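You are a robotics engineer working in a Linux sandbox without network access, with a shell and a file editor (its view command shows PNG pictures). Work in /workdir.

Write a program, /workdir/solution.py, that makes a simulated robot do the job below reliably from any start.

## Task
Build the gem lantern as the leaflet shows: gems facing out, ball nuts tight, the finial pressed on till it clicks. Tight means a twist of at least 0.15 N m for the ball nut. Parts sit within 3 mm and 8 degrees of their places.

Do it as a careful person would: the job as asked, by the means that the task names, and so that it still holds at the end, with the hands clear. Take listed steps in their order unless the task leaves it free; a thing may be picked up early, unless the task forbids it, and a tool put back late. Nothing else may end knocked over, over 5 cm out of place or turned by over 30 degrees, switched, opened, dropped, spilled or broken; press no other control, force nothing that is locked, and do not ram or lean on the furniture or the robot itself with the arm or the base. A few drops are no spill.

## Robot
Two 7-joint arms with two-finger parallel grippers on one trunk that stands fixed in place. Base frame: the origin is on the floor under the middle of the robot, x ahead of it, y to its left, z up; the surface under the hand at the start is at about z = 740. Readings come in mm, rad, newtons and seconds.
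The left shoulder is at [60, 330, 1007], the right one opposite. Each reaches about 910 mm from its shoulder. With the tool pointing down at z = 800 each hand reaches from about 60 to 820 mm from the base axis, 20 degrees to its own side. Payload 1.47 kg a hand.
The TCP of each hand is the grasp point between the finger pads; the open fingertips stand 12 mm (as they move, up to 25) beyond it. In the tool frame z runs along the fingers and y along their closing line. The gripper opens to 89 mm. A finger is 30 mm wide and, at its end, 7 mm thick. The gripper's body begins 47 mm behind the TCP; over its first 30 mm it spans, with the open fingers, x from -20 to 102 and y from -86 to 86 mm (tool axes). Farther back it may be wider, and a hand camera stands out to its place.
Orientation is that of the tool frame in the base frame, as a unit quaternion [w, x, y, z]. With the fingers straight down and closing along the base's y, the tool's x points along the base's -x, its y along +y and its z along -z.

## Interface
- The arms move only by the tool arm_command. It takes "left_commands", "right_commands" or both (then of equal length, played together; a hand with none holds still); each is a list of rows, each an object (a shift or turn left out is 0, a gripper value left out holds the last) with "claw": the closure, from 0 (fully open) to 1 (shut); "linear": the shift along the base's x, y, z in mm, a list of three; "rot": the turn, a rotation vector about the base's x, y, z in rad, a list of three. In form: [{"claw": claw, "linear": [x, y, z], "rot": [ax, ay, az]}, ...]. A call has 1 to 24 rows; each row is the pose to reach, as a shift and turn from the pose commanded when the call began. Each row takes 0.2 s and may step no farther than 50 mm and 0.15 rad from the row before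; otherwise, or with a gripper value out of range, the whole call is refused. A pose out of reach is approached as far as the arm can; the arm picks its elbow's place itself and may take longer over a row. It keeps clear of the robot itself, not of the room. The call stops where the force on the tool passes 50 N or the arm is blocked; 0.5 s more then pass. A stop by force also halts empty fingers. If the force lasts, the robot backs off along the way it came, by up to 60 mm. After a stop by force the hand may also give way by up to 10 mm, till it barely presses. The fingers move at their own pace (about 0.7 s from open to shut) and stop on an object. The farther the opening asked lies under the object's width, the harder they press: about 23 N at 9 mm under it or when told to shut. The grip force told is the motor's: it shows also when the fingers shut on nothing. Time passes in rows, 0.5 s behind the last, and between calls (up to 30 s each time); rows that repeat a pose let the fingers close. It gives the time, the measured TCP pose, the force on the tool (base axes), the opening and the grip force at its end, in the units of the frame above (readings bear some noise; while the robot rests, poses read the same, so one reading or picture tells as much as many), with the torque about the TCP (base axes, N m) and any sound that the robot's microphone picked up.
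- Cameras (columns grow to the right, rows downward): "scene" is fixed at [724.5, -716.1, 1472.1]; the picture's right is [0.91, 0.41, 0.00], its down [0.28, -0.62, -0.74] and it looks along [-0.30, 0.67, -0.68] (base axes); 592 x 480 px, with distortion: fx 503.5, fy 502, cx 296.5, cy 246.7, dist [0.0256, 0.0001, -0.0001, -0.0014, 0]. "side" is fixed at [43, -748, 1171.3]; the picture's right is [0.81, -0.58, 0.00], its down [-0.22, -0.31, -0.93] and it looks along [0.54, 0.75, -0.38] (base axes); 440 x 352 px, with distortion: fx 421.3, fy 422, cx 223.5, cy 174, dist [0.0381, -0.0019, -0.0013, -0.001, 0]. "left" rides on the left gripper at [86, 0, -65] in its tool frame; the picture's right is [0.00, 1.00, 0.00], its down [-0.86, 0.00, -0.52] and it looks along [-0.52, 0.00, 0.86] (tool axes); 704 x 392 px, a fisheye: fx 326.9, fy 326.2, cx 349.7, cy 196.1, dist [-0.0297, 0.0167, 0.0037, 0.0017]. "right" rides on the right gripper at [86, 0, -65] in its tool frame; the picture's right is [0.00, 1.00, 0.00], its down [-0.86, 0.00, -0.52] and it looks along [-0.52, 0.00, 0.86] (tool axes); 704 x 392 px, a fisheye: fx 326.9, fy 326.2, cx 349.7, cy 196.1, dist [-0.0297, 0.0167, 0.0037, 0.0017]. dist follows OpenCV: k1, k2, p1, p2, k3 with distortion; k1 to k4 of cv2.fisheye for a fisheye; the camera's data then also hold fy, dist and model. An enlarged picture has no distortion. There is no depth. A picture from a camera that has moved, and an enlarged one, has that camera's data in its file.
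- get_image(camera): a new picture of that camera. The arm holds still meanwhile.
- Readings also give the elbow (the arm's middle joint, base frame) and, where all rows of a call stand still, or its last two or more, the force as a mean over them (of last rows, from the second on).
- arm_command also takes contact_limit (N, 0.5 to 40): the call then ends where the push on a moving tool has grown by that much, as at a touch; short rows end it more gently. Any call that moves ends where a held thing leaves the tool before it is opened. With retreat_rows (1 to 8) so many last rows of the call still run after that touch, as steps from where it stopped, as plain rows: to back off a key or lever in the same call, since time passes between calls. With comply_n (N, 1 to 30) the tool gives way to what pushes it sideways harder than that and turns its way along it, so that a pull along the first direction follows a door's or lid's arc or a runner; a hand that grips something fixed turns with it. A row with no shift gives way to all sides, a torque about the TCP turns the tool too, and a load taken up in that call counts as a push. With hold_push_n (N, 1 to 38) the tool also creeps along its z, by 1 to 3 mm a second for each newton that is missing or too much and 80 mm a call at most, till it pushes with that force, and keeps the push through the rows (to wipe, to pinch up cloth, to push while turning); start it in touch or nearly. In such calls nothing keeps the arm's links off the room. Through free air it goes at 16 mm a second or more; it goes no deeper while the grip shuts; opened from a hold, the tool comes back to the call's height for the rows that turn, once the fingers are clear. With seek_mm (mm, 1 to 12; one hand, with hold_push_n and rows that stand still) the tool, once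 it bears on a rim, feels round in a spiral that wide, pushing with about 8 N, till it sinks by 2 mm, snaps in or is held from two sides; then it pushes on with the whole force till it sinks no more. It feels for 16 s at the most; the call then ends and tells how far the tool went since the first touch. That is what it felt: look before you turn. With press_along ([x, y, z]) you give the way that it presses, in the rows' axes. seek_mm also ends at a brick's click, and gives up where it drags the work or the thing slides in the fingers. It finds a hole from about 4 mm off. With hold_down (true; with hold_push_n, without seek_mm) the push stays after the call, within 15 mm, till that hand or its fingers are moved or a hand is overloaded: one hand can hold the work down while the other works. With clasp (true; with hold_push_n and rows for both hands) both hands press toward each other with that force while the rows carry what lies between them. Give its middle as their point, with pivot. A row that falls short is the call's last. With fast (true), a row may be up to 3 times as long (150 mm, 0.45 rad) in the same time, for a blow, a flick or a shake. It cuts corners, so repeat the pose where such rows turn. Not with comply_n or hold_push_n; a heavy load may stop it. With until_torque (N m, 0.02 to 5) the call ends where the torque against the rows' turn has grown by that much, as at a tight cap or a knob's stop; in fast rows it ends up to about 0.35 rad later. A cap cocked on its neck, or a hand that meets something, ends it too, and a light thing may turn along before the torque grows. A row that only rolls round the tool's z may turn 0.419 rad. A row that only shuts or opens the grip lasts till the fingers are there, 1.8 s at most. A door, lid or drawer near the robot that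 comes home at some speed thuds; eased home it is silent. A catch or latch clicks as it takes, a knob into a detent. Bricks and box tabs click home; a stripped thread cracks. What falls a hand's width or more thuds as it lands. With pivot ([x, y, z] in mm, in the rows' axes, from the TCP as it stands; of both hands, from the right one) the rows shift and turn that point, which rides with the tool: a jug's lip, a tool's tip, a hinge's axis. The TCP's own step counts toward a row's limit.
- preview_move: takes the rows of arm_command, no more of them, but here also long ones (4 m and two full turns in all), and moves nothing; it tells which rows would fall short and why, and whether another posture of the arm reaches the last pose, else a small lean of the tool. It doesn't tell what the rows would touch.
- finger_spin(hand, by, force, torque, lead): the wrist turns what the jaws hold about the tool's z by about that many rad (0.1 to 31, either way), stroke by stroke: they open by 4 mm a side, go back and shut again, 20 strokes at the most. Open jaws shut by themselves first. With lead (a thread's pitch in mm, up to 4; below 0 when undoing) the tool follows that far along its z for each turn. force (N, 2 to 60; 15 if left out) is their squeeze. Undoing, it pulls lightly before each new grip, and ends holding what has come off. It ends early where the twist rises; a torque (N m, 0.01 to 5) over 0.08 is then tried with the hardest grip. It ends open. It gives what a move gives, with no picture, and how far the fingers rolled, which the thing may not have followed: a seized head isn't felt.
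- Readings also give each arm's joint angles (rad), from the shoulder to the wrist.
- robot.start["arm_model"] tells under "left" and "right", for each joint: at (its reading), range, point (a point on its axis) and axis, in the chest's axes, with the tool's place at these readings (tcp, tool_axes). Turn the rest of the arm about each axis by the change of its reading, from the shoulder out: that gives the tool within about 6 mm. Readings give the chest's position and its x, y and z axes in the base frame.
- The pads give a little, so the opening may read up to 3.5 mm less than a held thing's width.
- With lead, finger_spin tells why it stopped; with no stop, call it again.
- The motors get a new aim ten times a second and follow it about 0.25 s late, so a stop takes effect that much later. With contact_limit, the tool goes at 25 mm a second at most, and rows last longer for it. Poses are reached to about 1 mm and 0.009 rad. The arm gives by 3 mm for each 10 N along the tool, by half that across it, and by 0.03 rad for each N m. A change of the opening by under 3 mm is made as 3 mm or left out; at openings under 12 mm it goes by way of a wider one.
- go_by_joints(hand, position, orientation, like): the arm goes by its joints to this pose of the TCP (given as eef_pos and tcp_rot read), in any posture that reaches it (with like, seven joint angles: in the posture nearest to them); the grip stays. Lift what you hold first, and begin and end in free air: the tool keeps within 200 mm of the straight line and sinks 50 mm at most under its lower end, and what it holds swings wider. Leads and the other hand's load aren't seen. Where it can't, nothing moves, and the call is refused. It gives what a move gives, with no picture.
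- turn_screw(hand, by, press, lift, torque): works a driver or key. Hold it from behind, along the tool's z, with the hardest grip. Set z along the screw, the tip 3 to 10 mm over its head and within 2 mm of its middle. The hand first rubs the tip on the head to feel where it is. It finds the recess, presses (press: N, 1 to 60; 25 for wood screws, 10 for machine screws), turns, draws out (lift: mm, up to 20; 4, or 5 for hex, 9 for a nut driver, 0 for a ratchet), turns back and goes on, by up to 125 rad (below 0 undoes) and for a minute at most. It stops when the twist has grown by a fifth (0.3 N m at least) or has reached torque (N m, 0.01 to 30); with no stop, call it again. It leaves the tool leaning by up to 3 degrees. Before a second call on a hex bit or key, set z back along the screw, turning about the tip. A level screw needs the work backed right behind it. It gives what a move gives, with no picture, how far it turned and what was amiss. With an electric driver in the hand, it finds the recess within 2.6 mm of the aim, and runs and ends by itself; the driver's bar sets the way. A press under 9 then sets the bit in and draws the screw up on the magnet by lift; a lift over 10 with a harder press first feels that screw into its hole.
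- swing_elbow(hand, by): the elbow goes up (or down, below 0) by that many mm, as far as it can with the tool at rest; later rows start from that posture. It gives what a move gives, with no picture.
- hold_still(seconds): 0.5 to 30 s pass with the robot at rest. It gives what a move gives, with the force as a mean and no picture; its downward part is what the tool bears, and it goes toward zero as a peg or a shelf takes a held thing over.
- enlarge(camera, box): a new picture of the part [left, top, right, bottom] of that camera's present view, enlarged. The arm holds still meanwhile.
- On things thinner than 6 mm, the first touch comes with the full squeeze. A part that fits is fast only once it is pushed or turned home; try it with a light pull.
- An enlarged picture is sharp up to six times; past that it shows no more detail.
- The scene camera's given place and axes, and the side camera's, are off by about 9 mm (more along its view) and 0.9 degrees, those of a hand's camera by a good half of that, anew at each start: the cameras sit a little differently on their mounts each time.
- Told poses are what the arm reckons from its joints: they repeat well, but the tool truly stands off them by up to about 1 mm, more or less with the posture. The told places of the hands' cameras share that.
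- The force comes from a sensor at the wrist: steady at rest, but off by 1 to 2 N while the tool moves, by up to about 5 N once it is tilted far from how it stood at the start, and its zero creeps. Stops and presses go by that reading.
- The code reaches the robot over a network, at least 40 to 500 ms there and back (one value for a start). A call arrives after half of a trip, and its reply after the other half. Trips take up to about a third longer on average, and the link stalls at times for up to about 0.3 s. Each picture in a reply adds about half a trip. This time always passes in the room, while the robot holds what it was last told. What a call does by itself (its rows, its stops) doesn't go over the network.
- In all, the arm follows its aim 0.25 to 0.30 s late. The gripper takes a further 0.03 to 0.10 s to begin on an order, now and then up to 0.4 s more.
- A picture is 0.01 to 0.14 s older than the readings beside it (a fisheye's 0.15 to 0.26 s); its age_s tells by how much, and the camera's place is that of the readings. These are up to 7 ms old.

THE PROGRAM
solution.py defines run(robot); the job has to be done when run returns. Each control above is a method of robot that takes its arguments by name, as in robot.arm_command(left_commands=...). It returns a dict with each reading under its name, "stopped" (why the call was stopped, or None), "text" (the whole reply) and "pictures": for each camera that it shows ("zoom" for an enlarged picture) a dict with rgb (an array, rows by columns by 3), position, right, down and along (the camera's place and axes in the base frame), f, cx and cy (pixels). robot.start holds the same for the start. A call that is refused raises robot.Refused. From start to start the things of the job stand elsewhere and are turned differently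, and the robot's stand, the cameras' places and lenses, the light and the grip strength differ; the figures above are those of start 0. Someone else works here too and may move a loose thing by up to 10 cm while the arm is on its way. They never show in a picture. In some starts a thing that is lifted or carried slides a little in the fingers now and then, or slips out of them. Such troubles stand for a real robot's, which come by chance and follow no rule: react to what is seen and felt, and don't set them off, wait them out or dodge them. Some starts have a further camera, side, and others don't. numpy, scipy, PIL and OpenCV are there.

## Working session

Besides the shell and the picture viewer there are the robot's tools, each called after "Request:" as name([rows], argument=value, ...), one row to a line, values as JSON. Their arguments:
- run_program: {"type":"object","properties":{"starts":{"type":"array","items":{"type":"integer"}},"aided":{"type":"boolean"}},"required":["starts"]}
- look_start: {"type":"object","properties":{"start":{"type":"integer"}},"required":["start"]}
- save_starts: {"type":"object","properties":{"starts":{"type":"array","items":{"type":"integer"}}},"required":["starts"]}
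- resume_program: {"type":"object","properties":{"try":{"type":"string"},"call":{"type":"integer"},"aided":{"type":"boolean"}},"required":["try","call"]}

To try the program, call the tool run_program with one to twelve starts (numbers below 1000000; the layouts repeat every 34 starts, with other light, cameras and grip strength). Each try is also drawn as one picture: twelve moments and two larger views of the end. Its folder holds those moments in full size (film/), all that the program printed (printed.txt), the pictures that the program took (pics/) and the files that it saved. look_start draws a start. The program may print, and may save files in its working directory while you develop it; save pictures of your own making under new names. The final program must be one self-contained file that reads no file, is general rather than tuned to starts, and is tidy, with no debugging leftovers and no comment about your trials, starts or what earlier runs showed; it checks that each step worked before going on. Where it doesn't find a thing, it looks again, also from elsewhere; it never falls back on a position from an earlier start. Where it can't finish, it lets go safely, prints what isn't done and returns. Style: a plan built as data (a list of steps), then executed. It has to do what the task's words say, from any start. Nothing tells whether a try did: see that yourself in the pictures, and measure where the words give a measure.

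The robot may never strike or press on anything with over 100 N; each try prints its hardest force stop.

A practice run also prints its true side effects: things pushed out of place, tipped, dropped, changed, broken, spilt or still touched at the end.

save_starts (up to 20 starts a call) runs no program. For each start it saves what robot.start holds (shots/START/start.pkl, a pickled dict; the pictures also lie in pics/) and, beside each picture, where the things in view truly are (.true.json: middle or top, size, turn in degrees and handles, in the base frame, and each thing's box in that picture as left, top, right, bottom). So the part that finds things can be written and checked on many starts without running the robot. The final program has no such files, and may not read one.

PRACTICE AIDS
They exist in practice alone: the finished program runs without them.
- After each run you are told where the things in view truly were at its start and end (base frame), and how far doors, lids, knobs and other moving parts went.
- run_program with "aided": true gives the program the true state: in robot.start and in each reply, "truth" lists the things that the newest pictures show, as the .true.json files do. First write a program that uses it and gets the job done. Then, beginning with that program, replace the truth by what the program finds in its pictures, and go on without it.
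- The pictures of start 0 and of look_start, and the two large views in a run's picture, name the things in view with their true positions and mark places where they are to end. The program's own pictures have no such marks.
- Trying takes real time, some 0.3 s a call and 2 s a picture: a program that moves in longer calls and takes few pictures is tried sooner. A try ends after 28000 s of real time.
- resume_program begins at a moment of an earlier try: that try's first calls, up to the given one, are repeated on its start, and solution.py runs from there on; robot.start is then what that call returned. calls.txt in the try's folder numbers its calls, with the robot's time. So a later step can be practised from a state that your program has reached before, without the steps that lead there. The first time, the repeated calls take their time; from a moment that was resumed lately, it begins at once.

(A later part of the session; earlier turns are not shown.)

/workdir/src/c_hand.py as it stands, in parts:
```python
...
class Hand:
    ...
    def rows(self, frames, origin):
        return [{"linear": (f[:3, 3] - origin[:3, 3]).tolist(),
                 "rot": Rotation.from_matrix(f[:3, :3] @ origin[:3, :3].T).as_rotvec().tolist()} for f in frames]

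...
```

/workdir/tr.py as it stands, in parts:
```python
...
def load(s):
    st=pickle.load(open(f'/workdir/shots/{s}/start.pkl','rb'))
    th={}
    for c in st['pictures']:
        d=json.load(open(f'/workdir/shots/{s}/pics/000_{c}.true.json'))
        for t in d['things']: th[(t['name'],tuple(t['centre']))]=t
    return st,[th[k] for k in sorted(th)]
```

```bash
cd /workdir && cat > calls.py <<'E'
import pickle,sys,glob,numpy as np
from scipy.spatial.transform import Rotation as R
L=pickle.load(open(glob.glob(f'/workdir/runs/{sys.argv[1]}')[0]+'/rec.pkl','rb')); a=int(sys.argv[2]); b=int(sys.argv[3]) if len(sys.argv)>3 else len(L)
for i in range(len(L))[a:b]:
    n,k,r=L[i]
    if isinstance(r,str): print(i,n,'REFUSED',r); continue
    if n=='enlarge': print(i,'look',k['camera']); continue
    if n=='hold_still': continue
    h=k.get('hand') or ('left' if 'left_commands' in k else 'right'); rows=k.get(h+'_commands',[{}])
    M=R.from_quat(np.roll(r[h+'_tcp_rot'],-1)).as_matrix()
    print(i,r['t'],h[0],n[:6] if n!='arm_command' else len(rows),{q:v for q,v in k.items() if 'commands' not in q and q!='hand'} or '',np.round(rows[-1].get('linear',[rows[-1].get('claw',0)]),1).tolist(),r[h+'_eef_pos'],'yaw %d tilt %d'%(np.degrees(np.arctan2(-M[0,1],M[1,1])),np.degrees(np.arccos(min(1,-M[2,2])))),'F',r[h+'_ft_force'],'w',r[h+'_gripper_width'],(r['stopped'] or '')[:110])
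E
tail -n 12 runs/013_start14/notes.txt | cut -c1-250; python3 calls.py 013_start14 52;  tail -n 5 runs/013_start5/notes.txt | cut -c1-250
```

```text
nut [((0.92), (0.98), [474.0, -312.0]), ((0.9), (0.97), [595.0, -306.0]), ((0.95), (0.95), [430.0, -276.0])]
nut [((0.92), (0.98), [474.0, -312.0]), ((0.9), (0.97), [595.0, -306.0])]
nut [((0.9), (0.97), [595.0, -306.0])]
pane [595.3  339.34 744.14] {'table': (0.0), 'white': (0.1728395061728395), 'gold': (0.0), 'wood': (0.43209876543209874), 'pink': (0.3950617283950617), 'teal': (0.0)}
pane [547.36 341.71 744.14] {'table': (0.4470588235294118), 'white': (0.029411764705882353), 'gold': (0.0), 'wood': (0.31176470588235294), 'pink': (0.0), 'teal': (0.21176470588235294)}
pane [499.42 344.07 744.14] {'table': (0.5487804878048781), 'white': (0.03048780487804878), 'gold': (0.0), 'wood': (0.09146341463414634), 'pink': (0.0), 'teal': (0.32926829268292684)}
pane [451.48 346.44 744.14] {'table': (0.0), 'white': (0.34615384615384615), 'gold': (0.0), 'wood': (0.28846153846153844), 'pink': (0.36538461538461536), 'teal': (0.0)}
take holder left [375.    26.82 739.91] [ 1.4  -0.53 -0.26] 1.0
take holder left [375.03  27.01 739.52] [ 0.03  0.18 -0.39] 0.98
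 grip 43.6 [ 0.1 -0.2  0. ] 24.8
 align [-3.21 -0.8  -1.4   0.43  0.13  0.19  0.26 -0.02 -0.28 -0.05  0.33  0.04 -3.32 -1.02 -3.98] [0.77 0.71 0.43 0.59] d01
TROUBLE the left arm stopped short: stopped in row 13 (left hand): the force on the tool passed its limit at 50 N (the readings are from after the stop); the commanded pose is now the measured one
52 106.6 r 1  [0.0] [586.1, -70.2, 1054.7] yaw 110 tilt 28 F [-0.1, -0.2, 0.2] w 88.8 
53 108.1 l 1  [0.3] [289.7, 519.7, 1045.9] yaw 179 tilt 0 F [0.0, -0.2, -0.1] w 60.4 
54 113.1 r 20  [-296.1, -449.8, -8.6] [289.9, -520.1, 1045.9] yaw 179 tilt 0 F [0.0, 0.0, 0.0] w 88.8 
55 117.8 l 20  [83.8, -492.3, -222.9] [373.5, 27.2, 823.6] yaw 150 tilt 0 F [0.0, -0.3, -0.3] w 60.4 
57 look left
58 120.5 l 1  [1.6, -0.7, -20.9] [374.8, 26.9, 802.0] yaw 150 tilt 0 F [0.0, -0.4, 0.2] w 60.4 
59 122.7 l 7 {'contact_limit': 5} [0.0, 0.0, -27.7] [375.3, 26.4, 774.6] yaw 150 tilt 0 F [0.1, -0.3, 0.2] w 60.4 
61 look left
62 125.4 l 1  [-0.4, 0.6, -1.1] [374.7, 27.4, 773.7] yaw 149 tilt 0 F [-0.1, 0.5, 0.2] w 60.4 
63 126.5 l 1  [0.6] [374.9, 27.9, 773.9] yaw 149 tilt 0 F [0.1, -0.2, 0.0] w 43.6 
64 130.7 l 16  [128.1, 130.3, 33.2] [503.4, 157.3, 806.5] yaw -179 tilt 0 F [0.0, -0.1, -0.3] w 43.6 
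65 136.2 l 22  [-213.4, 362.7, 239.5] [289.5, 520.7, 1046.6] yaw 179 tilt 0 F [-0.2, -0.3, 0.0] w 43.6 
66 137.1 l 1  [0.0, 0.0, 0.0] [289.9, 520.4, 1046.7] yaw 179 tilt 0 F [-0.2, -0.2, 0.1] w 43.6 
67 141.8 r 20  [296.2, 449.4, 8.4] [586.3, -70.8, 1054.5] yaw 110 tilt 27 F [-0.2, 0.0, -0.1] w 88.8 
68 142.8 r 1  [0.0] [586.2, -70.8, 1054.5] yaw 110 tilt 27 F [-0.1, 0.0, -0.1] w 88.8 
70 look left
71 look right
72 149.5 l 16  [209.4, -363.4, -241.0] [461.7, 226.5, 850.7] yaw -179 tilt 0 F [0.2, -0.7, 0.1] w 43.6 stopped in row 13 (left hand): the force on the tool passed its limit at 50 N (the readings are from after the
 align [ 3.77 -3.46 -0.74  0.06 -0.2  -0.17  0.49  0.19 -0.42 -0.19  0.3  -0.    3.04  1.83  5.35] [0.84 0.16 0.44 0.51] d02
 align [-2.14 -3.08  1.74 -0.14  0.03  0.11 -3.8  -0.08  4.55  0.07  0.75  0.01  0.67  0.23  8.66] [0.68 0.44 0.4  0.58] d03
 enter 8.0 [0.49 0.7  8.09]
 down False [ 0.79  0.2  -0.31] [ 0.4 -0.4  0.5]
 down False [ 1.19 -0.2  -0.41] [-1.5  1.1  7.1]
```

```bash
cd /workdir && ls && wc -l src/*.py
```

```text
calls.py
dbg.py
fake.py
mk.sh
mont.py
pics
replay.py
runs
shots
solution.py
src
start0
tmp
tr.py
  305 src/a_geom.py
   92 src/b_parts.py
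  190 src/c_hand.py
  153 src/d_scene.py
   58 src/devlib.py
   37 src/e1.py
   32 src/e2.py
   24 src/e3.py
   22 src/e4.py
   10 src/e5.py
   14 src/e6.py
   12 src/e7.py
   12 src/e8.py
  109 src/e_grasp.py
  244 src/f_build.py
   22 src/g_plan.py
   14 src/y_note.py
   21 src/z_rec.py
 1371 total
```

```bash
cd /workdir && cat src/a_geom.py src/b_parts.py
```

```text
"""Builds the gem lantern with two arms, by fitting models of its parts to pictures."""
import functools
import itertools
from dataclasses import dataclass, field

import cv2
import numpy as np
from scipy import ndimage
from scipy.spatial import ConvexHull
from scipy.spatial.transform import Rotation


# ---------------------------------------------------------------- frames (mm, degrees)

def shift(x=0.0, y=0.0, z=0.0):
    frame = np.eye(4)
    frame[:3, 3] = x, y, z
    return frame


def turn(x=0.0, y=0.0, z=0.0):
    frame = np.eye(4)
    frame[:3, :3] = cv2.Rodrigues(np.radians([float(x), float(y), float(z)]))[0]
    return frame


def nudge(v):
    return shift(*v[:3]) @ turn(*v[3:6])


def inverse(frame):
    return np.linalg.inv(frame)


def apply(frame, points):
    return np.asarray(points, float) @ frame[:3, :3].T + frame[:3, 3]


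def wrap(angle, period=360.0):
    return (angle + period / 2) % period - period / 2


def heading(v):
    return float(np.degrees(np.arctan2(v[1], v[0])))


def unit(degrees):
    return np.array([np.cos(np.radians(degrees)), np.sin(np.radians(degrees)), 0.0])


def norm(v):
    return np.linalg.norm(v, axis=-1)


def lean(frame):
    """The angle between a frame's z and the vertical."""
    return float(np.degrees(np.arccos(np.clip(frame[2, 2], -1, 1))))


# ---------------------------------------------------------------- shapes

class Convex:
    """A convex solid: its planes, and its edges with the two faces that meet at each."""

    def __init__(self, points, creases=True):
        points = np.asarray(points, float)
        hull = ConvexHull(points)
        self.corners = points[hull.vertices]
        self.planes = np.unique(np.round(hull.equations, 5), axis=0)
        ends, faces = [], []
        for i, neighbours in enumerate(hull.neighbors):
            for k, j in enumerate(neighbours):
                if j > i and hull.equations[i, :3] @ hull.equations[j, :3] < 0.99999:
                    ends.append(points[np.delete(hull.simplices[i], k)])
                    faces.append(hull.equations[[i, j]])
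        self.ends, self.faces = np.array(ends), np.array(faces)
        self.sharp = creases & (np.sum(self.faces[:, 0, :3] * self.faces[:, 1, :3], 1) < 0.5)

    def edges(self, eye):
        front = self.faces[..., :3] @ eye + self.faces[..., 3] > 0
        return self.ends[(front[:, 0] != front[:, 1]) | (front[:, 0] & self.sharp)]

    def hides(self, points, eye, grow):
        height = points @ self.planes[:, :3].T + self.planes[:, 3] - grow
        slope = (eye - points) @ self.planes[:, :3].T
        at = -height / np.where(np.abs(slope) < 1e-9, 1e-9, slope)
        enter = np.where(slope < 0, at, 0).max(1)
        return np.maximum(enter, 0) < np.where(slope >= 0, at, 1).min(1)


class Shape:
    """Convex solids, with wires for further lines on them such as the rims of holes."""

    def __init__(self, solids, wires=()):
        self.solids = list(solids)
        self.wires = [np.stack([w, np.roll(w, 1, 0)], 1) for w in wires]
        self.corners = np.vstack([s.corners for s in self.solids])
        self.middle = (self.corners.min(0) + self.corners.max(0)) / 2
        self.radius = norm(self.corners - self.middle).max()

    def hides(self, points, eye, grow=-0.05):
        hidden = np.zeros(len(points), bool)
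        rays = points - eye
        near = norm(np.cross(rays, self.middle - eye)) < (self.radius + 1) * norm(rays)
        if near.any():
            hidden[near] = np.any([solid.hides(points[near], eye, grow) for solid in self.solids], 0)
        return hidden

    def outline(self, eye, count=400):
        """Evenly spread points on the lines that show from the eye, and the lines' directions."""
        ends = np.vstack([s.edges(eye) for s in self.solids] + self.wires)
        length = norm(ends[:, 1] - ends[:, 0])
        total = np.cumsum(length)
        at = (np.arange(count) + 0.5) * total[-1] / count
        k = np.searchsorted(total, at)
        along = (ends[k, 1] - ends[k, 0]) / length[k, None]
        points = ends[k, 1] - along * (total[k] - at)[:, None]
        shown = ~self.hides(points, eye)
        return points[shown], along[shown]

    def skin(self):
        """Points all over the solids' surfaces."""
        points = []
        for solid in self.solids:
            axes = [np.linspace(a, b, int((b - a) / 6) + 2) for a, b in zip(solid.corners.min(0), solid.corners.max(0))]
            grid = np.stack(np.meshgrid(*axes), -1).reshape(-1, 3)
            depth = (grid @ solid.planes[:, :3].T + solid.planes[:, 3]).max(1)
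            points += [grid[(depth > -5) & (depth < 0.01)], solid.corners]
            points += [np.linspace(a, b, int(norm(b - a) / 5) + 2) for a, b in solid.ends if norm(b - a) > 8]
        return np.vstack(points)


def circle(radius, z, x=0.0, y=0.0, sides=24, phase=0.0):
    a = np.radians(phase + np.arange(sides) * 360 / sides)
    return np.column_stack([x + radius * np.cos(a), y + radius * np.sin(a), np.full(sides, z, float)])


def square(half, z, x=0.0, y=0.0):
    return circle(half * 2 ** 0.5, z, x, y, 4, 45)


def block(xs, ys, zs, creases=True):
    return Convex(list(itertools.product(xs, ys, zs)), creases)


def lathe(profile, x=0.0, y=0.0, sides=24, phase=0.0, creases=True):
    return Convex(np.vstack([circle(r, z, x, y, sides, phase) for r, z in profile]), creases)


# ---------------------------------------------------------------- pictures

class View:
    """A picture without distortion, and the frame of its camera."""

    def __init__(self, picture, frame, table):
        self.rgb = np.ascontiguousarray(picture["rgb"])
        self.f, self.centre = picture["f"], np.array([picture["cx"], picture["cy"]]) - 0.5
        self.frame = frame
        self.size = np.array(self.rgb.shape[1::-1])
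        logs = np.log(cv2.GaussianBlur(self.rgb.astype(np.float32), (0, 0), 1) + 6)
        self.chroma = logs[..., [0, 2]] - logs[..., [1]]
        self.table = table
        self.cover = []
        self.tensors = {}

    def pixels(self, points):
        """Where points, given in the camera's frame, lie in the picture."""
        return self.centre + self.f * points[..., :2] / np.maximum(points[..., 2:], 1e-3)

    def project(self, points):
        return self.pixels(apply(inverse(self.frame), points))

    def inside(self, pixels, margin=0.0):
        return np.all((pixels >= margin) & (pixels <= self.size - 1 - margin), -1)

    def hues(self, points):
        """The colours at a grid of points, against the table's; not a number outside the picture."""
        at = self.project(points).astype(np.float32)
        return cv2.remap(self.chroma, at[..., 0], at[..., 1], cv2.INTER_LINEAR, borderValue=[np.nan] * 2) - self.table

    def shows(self, points, cover=()):
        shown = self.inside(self.project(points), 5)
        for shape, frame in [*self.cover, *cover]:
            shown &= ~shape.hides(apply(inverse(frame), points), apply(inverse(frame), self.frame[:3, 3]))
        return shown

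    def contrast(self, pixels, normals, blur, shade):
        """The step of colour across the normals; shade weighs the step of brightness."""
        if (blur, shade) not in self.tensors:
            smooth = cv2.GaussianBlur(self.rgb.astype(np.float32), (0, 0), blur) + 6
            level = cv2.GaussianBlur(smooth, (0, 0), 2 * blur + 2)
            slopes = []
            for dx, dy in ((1, 0), (0, 1)):
                slope = cv2.Sobel(smooth, cv2.CV_32F, dx, dy, scale=(blur + 1) * 2.5 / 8) / level
                slopes.append(slope - (1 - shade) * slope.mean(2, keepdims=True))
            gx, gy = slopes
            self.tensors[blur, shade] = np.dstack([(gx * gx).sum(2), (gx * gy).sum(2), (gy * gy).sum(2)])
        at = pixels.astype(np.float32)
        t = cv2.remap(self.tensors[blur, shade], at[..., 0], at[..., 1], cv2.INTER_LINEAR)
        nx, ny = normals[..., 0], normals[..., 1]
        across = t[..., 0] * nx * nx + 2 * t[..., 1] * nx * ny + t[..., 2] * ny * ny
        along = t[..., 0] + t[..., 2] - across
        return np.sqrt(np.maximum(across - 2 * along, 0))


@dataclass
class Sighting:
    """A shape in a view. Parameters give its frame (place) and, if it is fitted too, the camera's."""
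    view: View
    shape: Shape
    place: callable
    cover: list = field(default_factory=list)
    camera: callable = None
    shade: float = 0.25
    count: int = 400

    def to_camera(self, x):
        return inverse(self.camera(x) if self.camera else self.view.frame) @ self.place(x)

    def sample(self, x):
        """The outline's points that nothing covers, their pixels, normals and pixels per mm."""
        frame = self.to_camera(x)
        eye = inverse(frame)[:3, 3]
        points, along = self.shape.outline(eye, self.count)
        for shape, where in self.view.cover + self.cover:
            into = inverse(where) @ self.place(x)
            shown = ~shape.hides(apply(into, points), apply(into, eye), 0.8)
            points, along = points[shown], along[shown]
        seen = apply(frame, points)
        pixels = self.view.pixels(seen)
        tangent = self.view.pixels(apply(frame, points + 0.1 * along)) - pixels
        scale = self.view.f / np.maximum(seen[:, 2], 1)
        keep = self.view.inside(pixels, 5) & (norm(tangent) > 0.015 * scale)
        normals = np.column_stack([tangent[:, 1], -tangent[:, 0]])[keep] / norm(tangent[keep])[:, None]
        return points[keep], pixels[keep], normals, scale[keep]

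    def slopes(self, x, points, which):
        """How the points' pixels move with some of the parameters."""
        here = self.view.pixels(apply(self.to_camera(x), points))
        return np.stack([(self.view.pixels(apply(self.to_camera(x + step), points)) - here) / 0.01
                         for step in 0.01 * np.eye(len(x))[which]], -1)


def search(sightings, x, *ranges):
    """The parameters that put most of the outlines on steps of colour, on a grid around x.

    Each range is (parameter, span, step); the first two have to be shifts.
    """
    which = [k for k, _, _ in ranges]
    axes = [np.arange(-round(span / step), round(span / step) + 1) * step for _, span, step in ranges]
    near, units = np.array(list(itertools.product(*axes[:2]))), np.eye(len(x))[which]
    best = (-1.0, x)
    for rest in itertools.product(*axes[2:]):
        centre = x + np.array(rest) @ units[2:]
        score, count = np.zeros(len(near)), 1
        for sighting in sightings:
            points, pixels, normals, scale = (a[::2] for a in sighting.sample(centre))
            if len(points):
                shifted = pixels + np.einsum("pij,hj->hpi", sighting.slopes(centre, points, which[:2]), near)
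                blur = float(np.clip(round(0.5 * ranges[0][2] * scale.mean()), 1, 6))
                step = sighting.view.contrast(shifted, normals, blur, sighting.shade)
                score += (step / (step + 0.12)).sum(1)
                count += len(points)
        if score.max() / count > best[0]:
            best = (score.max() / count, centre + near[score.argmax()] @ units[:2])
    return best[1]


def fit(sightings, x, spread, reaches=(1.6, 1.0, 0.6, 0.4, 0.4)):
    """Draws the outlines onto the nearest steps of colour; also tells the share that found one.

    spread tells how far each parameter may be off; 0 holds it fixed.
    """
    x, spread = np.array(x, float), np.array(spread, float)
    prior, share, free = x.copy(), 0.0, np.nonzero(spread)[0]
    for reach in reaches:
        normal = np.diag(spread[free] ** -2)
        pull = normal @ (prior - x)[free]
        met, count = 0, 0
        for sighting in sightings:
            points, pixels, normals, scale = sighting.sample(x)
            if not len(points):
                continue
            width = max(reach * scale.mean(), 2.0)
            offsets = np.linspace(-1.5, 1.5, 2 * int(2 * width) + 3) * width
            line = pixels[:, None] + offsets[:, None] * normals[:, None]
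            step = sighting.view.contrast(line, normals[:, None], 1.2, sighting.shade)
            left, mid, right = step[:, :-2], step[:, 1:-1], step[:, 2:]
            worth = (mid > left) * (mid >= right) * mid / (mid + 0.15) * np.exp(-0.5 * (offsets[1:-1] / width) ** 2)
            k = worth.argmax(1)
            a, b, c = (m[np.arange(len(k)), k] for m in (left, mid, right))
            miss = offsets[k + 1] + (offsets[1] - offsets[0]) * 0.5 * (c - a) / np.maximum(2 * b - a - c, 1e-6)
            found = (worth.max(1) > 0) & (b > 0.035)
            miss = np.where(found, miss, 0)
            weight = found * b / (b + 0.1) / (1 + (2 * miss / width) ** 2) / (0.5 * scale) ** 2
            rows = np.einsum("pi,pij->pj", normals, sighting.slopes(x, points, free))
            normal += rows.T @ (rows * weight[:, None])
            pull += rows.T @ (weight * miss)
            met += np.sum(found & (np.abs(miss) < np.maximum(0.45 * scale, 1.2)))
            count += len(points)
        x[free] += np.linalg.solve(normal, pull)
        share = met / max(count, 30)
    return x, share



# ---------------------------------------------------------------- parts

TABLE = 740.0
RODS = [(44, 44), (-44, 44), (-44, -44), (44, -44)]
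HUES = {"table": (0, 0), "white": (0.2, 0.07), "gold": (0.35, -0.58), "wood": (0.34, -0.17),
        "pink": (0.8, 0.48), "teal": (-0.35, 0.12)}


@dataclass(eq=False)
class Kind:
    """A sort of part. Its frame stands at the middle of its foot."""
    name: str
    shape: Shape
    hues: tuple
    period: float = 0.0             # the turn about its z that makes it look the same; 0 if round
    rests: tuple = (np.eye(4),)     # how it may stand or lie on the table
    shade: float = 0.25


@dataclass(eq=False)
class Thing:
    kind: Kind
    frame: np.ndarray
    hue: str = None
    built: bool = False

    @property
    def middle(self):
        return apply(self.frame, self.kind.shape.middle)

    @property
    def corners(self):
        return apply(self.frame, self.kind.shape.corners)


def lying(height, middle):
    return shift(z=height) @ turn(y=90) @ shift(z=-middle)


def post_shape():
    levels = ((0, 2, 9), (98.1, 2, 9), (100, 3.2, 8.2))
    bars = [Convex([(a * u, b * v, z) for z, *sides in levels for u in sides for v in sides])
            for a in (-1, 1) for b in (-1, 1)]
    return Shape([*bars, lathe([(5, 0), (5, 100)], sides=12)], [circle(3.2, 100, sides=12)])


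BASE = Kind("base", Shape(
    [block([-58.5, 58.5], [-58.5, 58.5], [0, 18])]
    + [lathe([(2.3, 18), (2.3, 127.4), (1.5, 128.3)], x, y, 12, creases=False) for x, y in RODS],
    [square(9.5, 18, x, y) for x, y in RODS] + [circle(23.4, 23), circle(25.7, 23)]), ("white",), 90, shade=0.5)
TOP = Kind("top", Shape(
    [block([-57, 57], [-57, 57], [0, 5]), lathe([(28.1, 5), (28.1, 19)])],
    [circle(3.3, 5, x, y, 12) for x, y in RODS] + [circle(23.9, 19)]), ("white",), 90, shade=0.5)
HOLDER = Kind("holder", Shape([lathe([(22, 0), (22, 32)])], [circle(19.3, 32)]), ("gold",))
CANDLE = Kind("candle", Shape(
    [lathe([(18, 0), (18, 56), (16, 58)]), lathe([(2, 58), (4.5, 65), (0.7, 77)], sides=12)]), ("white",), shade=0.5)
POST = Kind("post", post_shape(), ("white",), 90, shade=0.8)
PANE = Kind("pane", Shape([block([-38.3, 38.3], [-1.5, 1.5], [0, 95])]), ("pink", "teal"), 180)
NUT = Kind("nut", Shape(
    [lathe([(7.3, 0), (7.3, 4)], sides=12),
     lathe([(7.3, 4), (11.5, 7.5), (11.5, 18), (8.3, 22.5), (3, 25)], sides=12)]), ("gold",), 30)
DOME = Kind("dome", Shape(
    [lathe([(23.3, 0), (23.3, 6)]), lathe([(27, 6), (28, 14.5), (26, 22.5), (20, 29), (11, 33.5), (3, 35)]),
     lathe([(3, 35), (3, 43), (2, 44)], sides=12)]), ("gold",))
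FINIAL = Kind("finial", Shape(
    [lathe([(7.3, 0), (7.3, 9)], sides=8, phase=22.5),
     lathe([(7.3, 9), (10.3, 13), (10.3, 22), (0.7, 37)], sides=8, phase=22.5)]), ("pink",), 45, (lying(9.5, 17),))
POST_RACK = Kind("post rack", Shape([block([-30, 30], [-100, 100], [0, 12])]), ("wood",), 180)
PANE_RACK = Kind("pane rack", Shape([block([-45.5, 45.5], [-91.2, 91.2], [0, 18])]), ("wood", "pink", "teal"), 180)
LEAFLET = Kind("leaflet", Shape([Convex([(x + 0.577 * z, y, z + 5.6) for x in (0, 2) for y in (-210, 210)
                                         for z in (0, 264)])]), ("white",), 360, shade=0.5)
RACKED = {POST_RACK: (POST, [shift(0, y, 12) for y in (-78, -26, 26, 78)]),
          PANE_RACK: (PANE, [shift(0, y, 6) for y in (-72, -24, 24, 72)])}
STOCK = [LEAFLET, POST_RACK, PANE_RACK, TOP, BASE, DOME, HOLDER, CANDLE, FINIAL, NUT, NUT, NUT, NUT]


@dataclass
class Grip:
    """Where the pads take a part, how far down the fingers may reach, and the way they close."""
    height: float
    floor: float
    width: float
    ways: tuple = tuple(range(0, 360, 15))


SQUARELY = (0, 90, 180, 270)
GRIPS = {BASE: [Grip(21.5, 19.5, 51.4, SQUARELY)], TOP: [Grip(13, 6.5, 56.2)], HOLDER: [Grip(22, 11, 44)],
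         CANDLE: [Grip(48, 37, 36)], POST: [Grip(89, 77, 18, SQUARELY)],
         PANE: [Grip(88, 79, 3, (90, 270))], NUT: [Grip(13, 4, 22.4)], DOME: [Grip(15, 8, 56)],
         FINIAL: [Grip(17.5, 9, 19, tuple(range(0, 360, 45)))]}
```

```bash
cd /workdir && cat src/c_hand.py src/d_scene.py
```

```text
# ---------------------------------------------------------------- hands

DOWN = turn(y=180)
CAMERA = shift(86.27, 0, -64.38) @ turn(y=-31.14) @ turn(z=90)
FULL_OPENING = 88.8


class Trouble(Exception):
    """A step did not go as it should."""


def tool_frame(position, yaw, pitch=0.0):
    """At yaw 0 the camera is on the robot's side; pitch raises the camera."""
    return shift(*position) @ turn(z=yaw) @ turn(y=pitch) @ DOWN


def fingertip(opening):
    """How far the fingertips stand beyond the TCP."""
    return float(np.sqrt(55 ** 2 - (opening / 2 - 9.035) ** 2) - 30.04)


def fingers(opening):
    tip, solids = fingertip(opening), []
    for side in (-1, 1):
        for half, inner, outer, end in ((14.5, 0.1, 2.5, tip - 1.15), (15.25, 1.9, 7.5, tip), (8.4, 5, 13.9, tip - 12)):
            rim = ((half, tip - 36), (half, end - 1), (half - 1, end))
            solids.append(Convex([(way * x, side * (opening / 2 + y), z)
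                                  for way in (-1, 1) for x, z in rim for y in (inner, outer)], creases=False))
    return Shape(solids)


@functools.cache
def gripper(opening):
    """The whole hand: fingers, knuckles, housing, wrist and camera."""
    tip, half = fingertip(opening), opening / 2
    knuckle = ((half + 2, -36), (half + 16, -40), (half + 53, -64), (half + 50, -85), (half / 2, -75))
    return Shape([
        *fingers(opening).solids,
        *(Convex([(x, side * y, tip + z) for x in (-14, 14) for y, z in knuckle]) for side in (-1, 1)),
        Convex([(way * x, y, z) for way in (-1, 1) for y in (-52, 52) for x, z in ((26, -46), (38, -150))]),
        lathe([(42, -150), (50, -280)], sides=12),
        Convex([(x, y, z) for y in (-13, 13) for x, z in ((35, -126), (35, -112), (75, -77), (97, -64), (110, -84))]),
        block([-57, -33], [-16, 16], [-118, -80])])


class Hand:
    """One arm, with its gripper and camera."""

    def __init__(self, robot, name, readings):
        self.robot, self.name, self.readings = robot, name, readings
        model = readings["arm_model"][name]
        self.shoulder = np.add(readings["chest position"], model["point"][1])
        self.side = np.sign(self.shoulder[1])
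        self.roll_sense = -np.sign(np.dot(model["axis"][6], model["tool_axes"][2]))
        self.lens = readings["pictures"][name]
        self.mount = np.eye(4)
        self.load, self.in_hand = None, None
        self.table = np.zeros(2, np.float32)

    def call(self, control, **arguments):
        reply = getattr(self.robot, control)(**arguments)
        self.readings.update(reply)
        return reply

    def command(self, rows, **options):
        return self.call("arm_command", **{self.name + "_commands": rows}, **options)

    @property
    def pose(self):
        frame = shift(*self.readings[self.name + "_eef_pos"])
        frame[:3, :3] = Rotation.from_quat(np.roll(self.readings[self.name + "_tcp_rot"], -1)).as_matrix()
        return frame

    @property
    def opening(self):
        return self.readings[self.name + "_gripper_width"]

    @property
    def force(self):
        return np.array(self.readings[self.name + "_ft_force"])

    def winding(self, frame, near=180.0):
        """The tool's yaw from the arm's heading. The wrist cannot turn through 0 or 360."""
        swing = self.swing(frame)
        yaw = heading(-(turn(*-swing) @ frame)[:3, 0])
        return near + wrap(yaw - heading(frame[:3, 3] - self.shoulder) - near)

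    @staticmethod
    def swing(frame):
        axis = np.cross([0, 0, -1], frame[:3, 2])[:2]
        return axis / max(norm(axis), 1e-9) * (180 - lean(frame))

    def reach_left(self, frame):
        """How far the arm is from being stretched or folded up with the tool at this frame."""
        arm = apply(inverse(frame), self.shoulder) + [0, 0, 247]
        span = np.hypot(norm(arm[:2]) - 76, arm[2])
        return min(648 - span, span - 150)

    def stations(self, goals):
        """The present pose and the goals as rows of position, swing and unwound yaw."""
        roll = 180 + self.roll_sense * np.degrees(self.readings[self.name + "_joint angles"][6])
        rows, near = [], roll
        for frame in [self.pose, *goals]:
            if not rows or norm(frame[:3, 0] - last[:3, 0]) > 0.3:
                winding = self.winding(frame, 180 if rows else roll)
            else:
                winding = self.winding(frame, near)
            rows.append([*frame[:3, 3], *self.swing(frame), winding + heading(frame[:3, 3] - self.shoulder)])
            last, near = frame, winding
        return np.array(rows)

    def path(self, goals, step=46.0, since=0):
        """Frames 0.2 s apart that lead through the goals, easing in and out of each."""
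        frames, stations = [], self.stations(goals)[since:]
        for a, b in zip(stations, stations[1:]):
            count = int(1.5 * max(norm(b[:3] - a[:3]) / step, norm(b[3:] - a[3:]) / 7.5)) + 1
            for t in np.arange(1, count + 1) / count:
                s = a + (b - a) * t * t * (3 - 2 * t)
                frames.append(shift(*s[:3]) @ turn(*s[3:5]) @ turn(z=s[5]) @ DOWN)
        return frames

    def rows(self, frames, origin):
        return [{"linear": (f[:3, 3] - origin[:3, 3]).tolist(),
                 "rot": Rotation.from_matrix(f[:3, :3] @ origin[:3, :3].T).as_rotvec().tolist()} for f in frames]

    def move(self, *goals, step=46.0):
        frames, origin = self.path(goals, step), self.pose
        for k in range(0, len(frames), 22):
            reply = self.command(self.rows(frames[k:k + 22], origin))
            origin = frames[k:k + 22][-1]
            miss = norm(self.pose[:3, 3] - origin[:3, 3]) + 200 * norm(self.pose[:3, 0] - origin[:3, 0])
            if reply["stopped"] or miss > 15:
                raise Trouble(f"the {self.name} arm stopped short: {reply['stopped'] or 'out of reach'}")

    def feel(self, way, limit, step):
        """Goes along a straight way until the push has grown by limit; tells whether it did."""
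        count = int(norm(way) / step) + 1
        for k in range(0, count, 24):
            rows = [{"linear": (np.asarray(way) * (i + 1) / count).tolist()} for i in range(min(24, count - k))]
            if self.command(rows, contact_limit=limit)["stopped"]:
                return True
        return False

    def open_to(self, opening):
        self.command([{"claw": float(np.clip(1 - opening / FULL_OPENING, 0, 1))}])

    def settle(self):
        self.call("hold_still", seconds=0.5)

    def look(self, points):
        """An enlarged picture that takes in the points, as far as the camera sees them."""
        seen = apply(inverse(self.pose @ CAMERA @ self.mount), points)
        angle = np.arctan2(norm(seen[:, :2]), seen[:, 2])
        angle *= 1 + sum(k * angle ** (2 * i + 2) for i, k in enumerate(self.lens["dist"]))
        pixels = [self.lens["cx"], self.lens["cy"]] + seen[:, :2] * (self.lens["f"] * angle / norm(seen[:, :2]))[:, None]
        size = np.array(self.lens["rgb"].shape[1::-1])
        low = np.clip(pixels.min(0) - 6, [100, 0], size - [160, 60])
        high = np.clip(pixels.max(0) + 6, low + 60, size - [100, 0])
        picture = self.robot.enlarge(camera=self.name, box=[*low.tolist(), *high.tolist()])["pictures"]["zoom"]
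        told = shift(*picture["position"])
        told[:3, :3] = Rotation.from_matrix(np.column_stack([picture[k] for k in ("right", "down", "along")])).as_matrix()
        view = View(picture, told @ self.mount, self.table)
        view.tool = told @ inverse(CAMERA)
        view.cover = [(fingers(self.opening), view.tool)]
        return view

    def calibrate(self):
        """Finds how the camera sits on its mount, from pictures of the fingers."""
        sightings = []
        for opening in (18, FULL_OPENING):
            self.open_to(opening)
            shape = fingers(self.opening)
            view = self.look(apply(self.pose, np.vstack([1.25 * shape.corners, [0, 0, 45]])))
            view.cover = []
            sightings.append(Sighting(view, shape, lambda x: np.eye(4), camera=lambda x: CAMERA @ nudge(x), shade=1))
        x = search(sightings, np.zeros(6), (0, 15, 1), (1, 15, 1), (2, 24, 2))
        x, share = fit(sightings, x, [4, 4, 4, 0.5, 0.5, 0.5], (2, 1.6, 1, 0.6, 0.4, 0.4, 0.3))
        if share < 0.62:
            raise Trouble(f"the {self.name} camera does not show its fingers clearly")
        self.mount = nudge(x)

    def learn_table(self, views):
        """Takes the commonest green in these pictures as the table's colour in this camera."""
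        green = np.vstack([view.chroma[::6, ::6].reshape(-1, 2) for view in views])
        green = green[(green[:, 0] < -0.07) & (green.sum(1) < -0.18)]
        for _ in range(3):
            green = green[norm(green - np.median(green, 0)) < 0.1]
        self.table[:] = np.median(green, 0)


# ---------------------------------------------------------------- the table and what is on it

CELL = 2.0
GRID = np.stack(np.meshgrid(np.arange(-100, 1200, CELL), np.arange(-800, 800, CELL), indexing="ij"), -1)


def cells(points):
    at = np.round((points[..., :2] - GRID[0, 0]) / CELL).astype(int)
    return np.clip(at[..., 0], 0, GRID.shape[0] - 1), np.clip(at[..., 1], 0, GRID.shape[1] - 1)


def footprint(solids, frame, origin=GRID[0, 0], size=GRID.shape[:2]):
    mask = np.zeros(size, np.uint8)
    for solid in solids:
        at = (apply(frame, solid.corners)[:, 1::-1] - origin[::-1]) * 16 / CELL
        cv2.fillConvexPoly(mask, cv2.convexHull(at.astype(np.int32)), 1, shift=4)
    return mask


def grown(image, by):
    size = 2 * int(round(by / CELL)) + 1
    return cv2.dilate(image, cv2.getStructuringElement(cv2.MORPH_ELLIPSE, (size, size)))


def clutter(views):
    """A plan of the table: 0 where some picture sees it bare, 1 where none does."""
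    points = np.dstack([GRID, np.full(GRID.shape[:2], TABLE + 8)])
    least = np.ones(GRID.shape[:2], np.float32)
    for view in views:
        least = np.fmin(least, norm(view.hues(points)))
    return np.clip((least - 0.05) / 0.07, 0, 1)


class Room:
    """The heights of the things, widened by three margins."""
    MARGINS = (2, 6, 14)

    def __init__(self, cover):
        top = np.zeros(GRID.shape[:2], np.float32)
        for shape, frame in cover:
            for solid in shape.solids:
                at = np.nonzero(footprint([solid], frame))
                planes, levels = solid.planes @ inverse(frame), apply(frame, solid.corners)[:, 2]
                up = planes[planes[:, 2] > 0.05]
                roof = (-(GRID[at] @ up[:, :2].T + up[:, 3]) / up[:, 2]).min(1)
                top[at] = np.maximum(top[at], np.clip(roof, levels.min(), levels.max()))
        self.maps = [np.maximum(grown(top, margin) + margin / 2, TABLE) for margin in self.MARGINS]

    def around(self, points):
        """The widest margin that the points keep from all things; 0 if they meet one."""
        at = cells(points)
        return max([m for m, top in zip(self.MARGINS, self.maps) if np.all(points[..., 2] > top[at])], default=0)


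def hue_shares(views, points, cover):
    """For each hue, the share of the points that show it."""
    hues = np.vstack([view.hues(points[None])[0][view.shows(points, cover)] for view in views])
    nearest = norm(hues[:, None] - np.array(list(HUES.values()))).argmin(1)
    return {hue: np.sum(nearest == k) / max(len(nearest), 1) for k, hue in enumerate(HUES)}


def core(shape):
    """Points spread through a shape's largest solid."""
    corners = max((solid.corners for solid in shape.solids), key=lambda c: np.ptp(c, axis=0).prod())
    return np.vstack([corners.mean(0) + k * (corners - corners.mean(0)) for k in (0.3, 0.5, 0.7)])


def moved(thing):
    """A thing's frame by parameters: shift x and y, turn about z, shift z, tilt x and y, roll."""
    pivot = shift(*thing.middle)
    local = inverse(pivot) @ thing.frame
    return lambda x: shift(x[0], x[1], x[3]) @ pivot @ turn(x[4], x[5], x[2]) @ local @ turn(z=x[6])


class Scene:
    """Where the things are."""

    def __init__(self, shoulders):
        self.things = []
        self.within_reach = np.min([norm(GRID - s[:2]) for s in shoulders], 0) < 1000
        self.within_reach &= (GRID[..., 0] > 150) & (np.abs(GRID[..., 1]) < 640)
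        self.bare = np.zeros(GRID.shape[:2], bool)

    def all(self, kind, built=False):
        return [thing for thing in self.things if thing.kind is kind and thing.built == built]

    def cover(self, *but):
        return [(thing.kind.shape, thing.frame) for thing in self.things if thing not in but]

    def measure(self, thing, views, span=5.0):
        """Fits a thing to the views. Gives its frame, and the share of its outline that was found."""
        kind, upright = thing.kind, lean(thing.frame) < 20
        sightings = [Sighting(view, kind.shape, moved(thing), self.cover(thing), shade=kind.shade) for view in views]
        step = max(1.0, span / 6)
        swing = np.degrees(step / max(norm(thing.corners[:, :2] - thing.middle[:2]).max(), 15)) * 1.5
        turns = 0 if upright and kind.period < 90 else 3
        x = search(sightings, np.zeros(7), (0, span, step), (1, span, step), (2, turns * swing, swing))
        tilt = 2 if kind in (PANE, POST) else 0
        spread = [5, 5, 10 if kind.period or not upright else 0, 0.3, tilt, tilt, 0]
        x, share = fit(sightings, x, spread, (1.5 * step, 1.2, 0.8, 0.5, 0.4))
        return moved(thing)(x), share

    def proposals(self, kind, plan):
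        """The frames at which the kind's footprint stands out most in the plan."""
        found, shape = [], kind.shape
        for rest in kind.rests:
            period = 360 if lean(rest) > 20 else kind.period if kind.period >= 90 else 1
            yaws = np.arange(-45, 46, 3) if kind is LEAFLET else np.arange(0, period, min(15, 360 / kind.shape.radius))
            size = 2 * int((norm(apply(rest, kind.shape.corners)[:, :2]).max() + 12) / CELL) + 1
            best, best_yaw = np.full(plan.shape, -1.0), np.zeros(plan.shape)
            for yaw in yaws:
                inside = footprint(shape.solids, turn(z=yaw) @ rest, np.full(2, -CELL * (size // 2)), (size, size))
                rim = grown(inside, 8) - grown(inside, 2)
                response = cv2.filter2D(plan, -1, (inside / inside.sum() - rim / rim.sum()).astype(np.float32))
                best_yaw[response > best] = yaw
                best = np.maximum(best, response)
            peaks = np.nonzero((best == ndimage.maximum_filter(best, 15)) & (best > 0.3) & self.within_reach)
            found += [(best[at], shift(*GRID[at], TABLE) @ turn(z=best_yaw[at]) @ rest) for at in zip(*peaks)]
        return sorted(found, key=lambda entry: -entry[0])

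    def judge(self, kind, frame, views):
        """How well a thing of this kind at this frame agrees with the views, and its better frame."""
        thing, points, cover = Thing(kind, frame), apply(frame, core(kind.shape)), self.cover()
        clear = [(view.shows(points, cover).mean(), view) for view in views]
        clear.sort(key=lambda entry: norm(entry[1].frame[:3, 3] - thing.middle) / (entry[0] + 0.01) ** 2)
        views = [view for part, view in clear[:3] if part > 0.3]
        if not views:
            return 0.0, frame
        shares = hue_shares(views, points, cover)
        colour = sum(shares[hue] for hue in kind.hues)
        if colour < 0.3:
            return 0.0, frame
        fits = [self.measure(thing, [view]) for view in views]
        frame = max(fits, key=lambda entry: entry[1])[0]
        if kind in RACKED:
            part, slots = RACKED[kind]
            fits += [self.measure(Thing(part, frame @ slot), views[:1]) for slot in slots]
        return np.mean([share for _, share in fits]) * min(1.0, colour + 0.3), frame

    def find(self, kind, views, plan):
        """Looks for one more thing of this kind where no known thing stands."""
        plan = plan.copy()
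        for shape, frame in self.cover():
            plan[grown(footprint(shape.solids, frame), 2) > 0] = 0
        judged = []
        for response, frame in self.proposals(kind, plan)[:8]:
            if all(response > score * earlier for score, _, earlier in judged):
                judged.append((*self.judge(kind, frame, views), response))
        note(kind.name, [(round(s, 2), round(r, 2), f[:2, 3].round().tolist()) for s, f, r in judged if s > 0])
        score, frame, response = max(judged, key=lambda entry: entry[0] * entry[2], default=(0, None, 0))
        return Thing(kind, frame) if score * response > 0.2 else None
```

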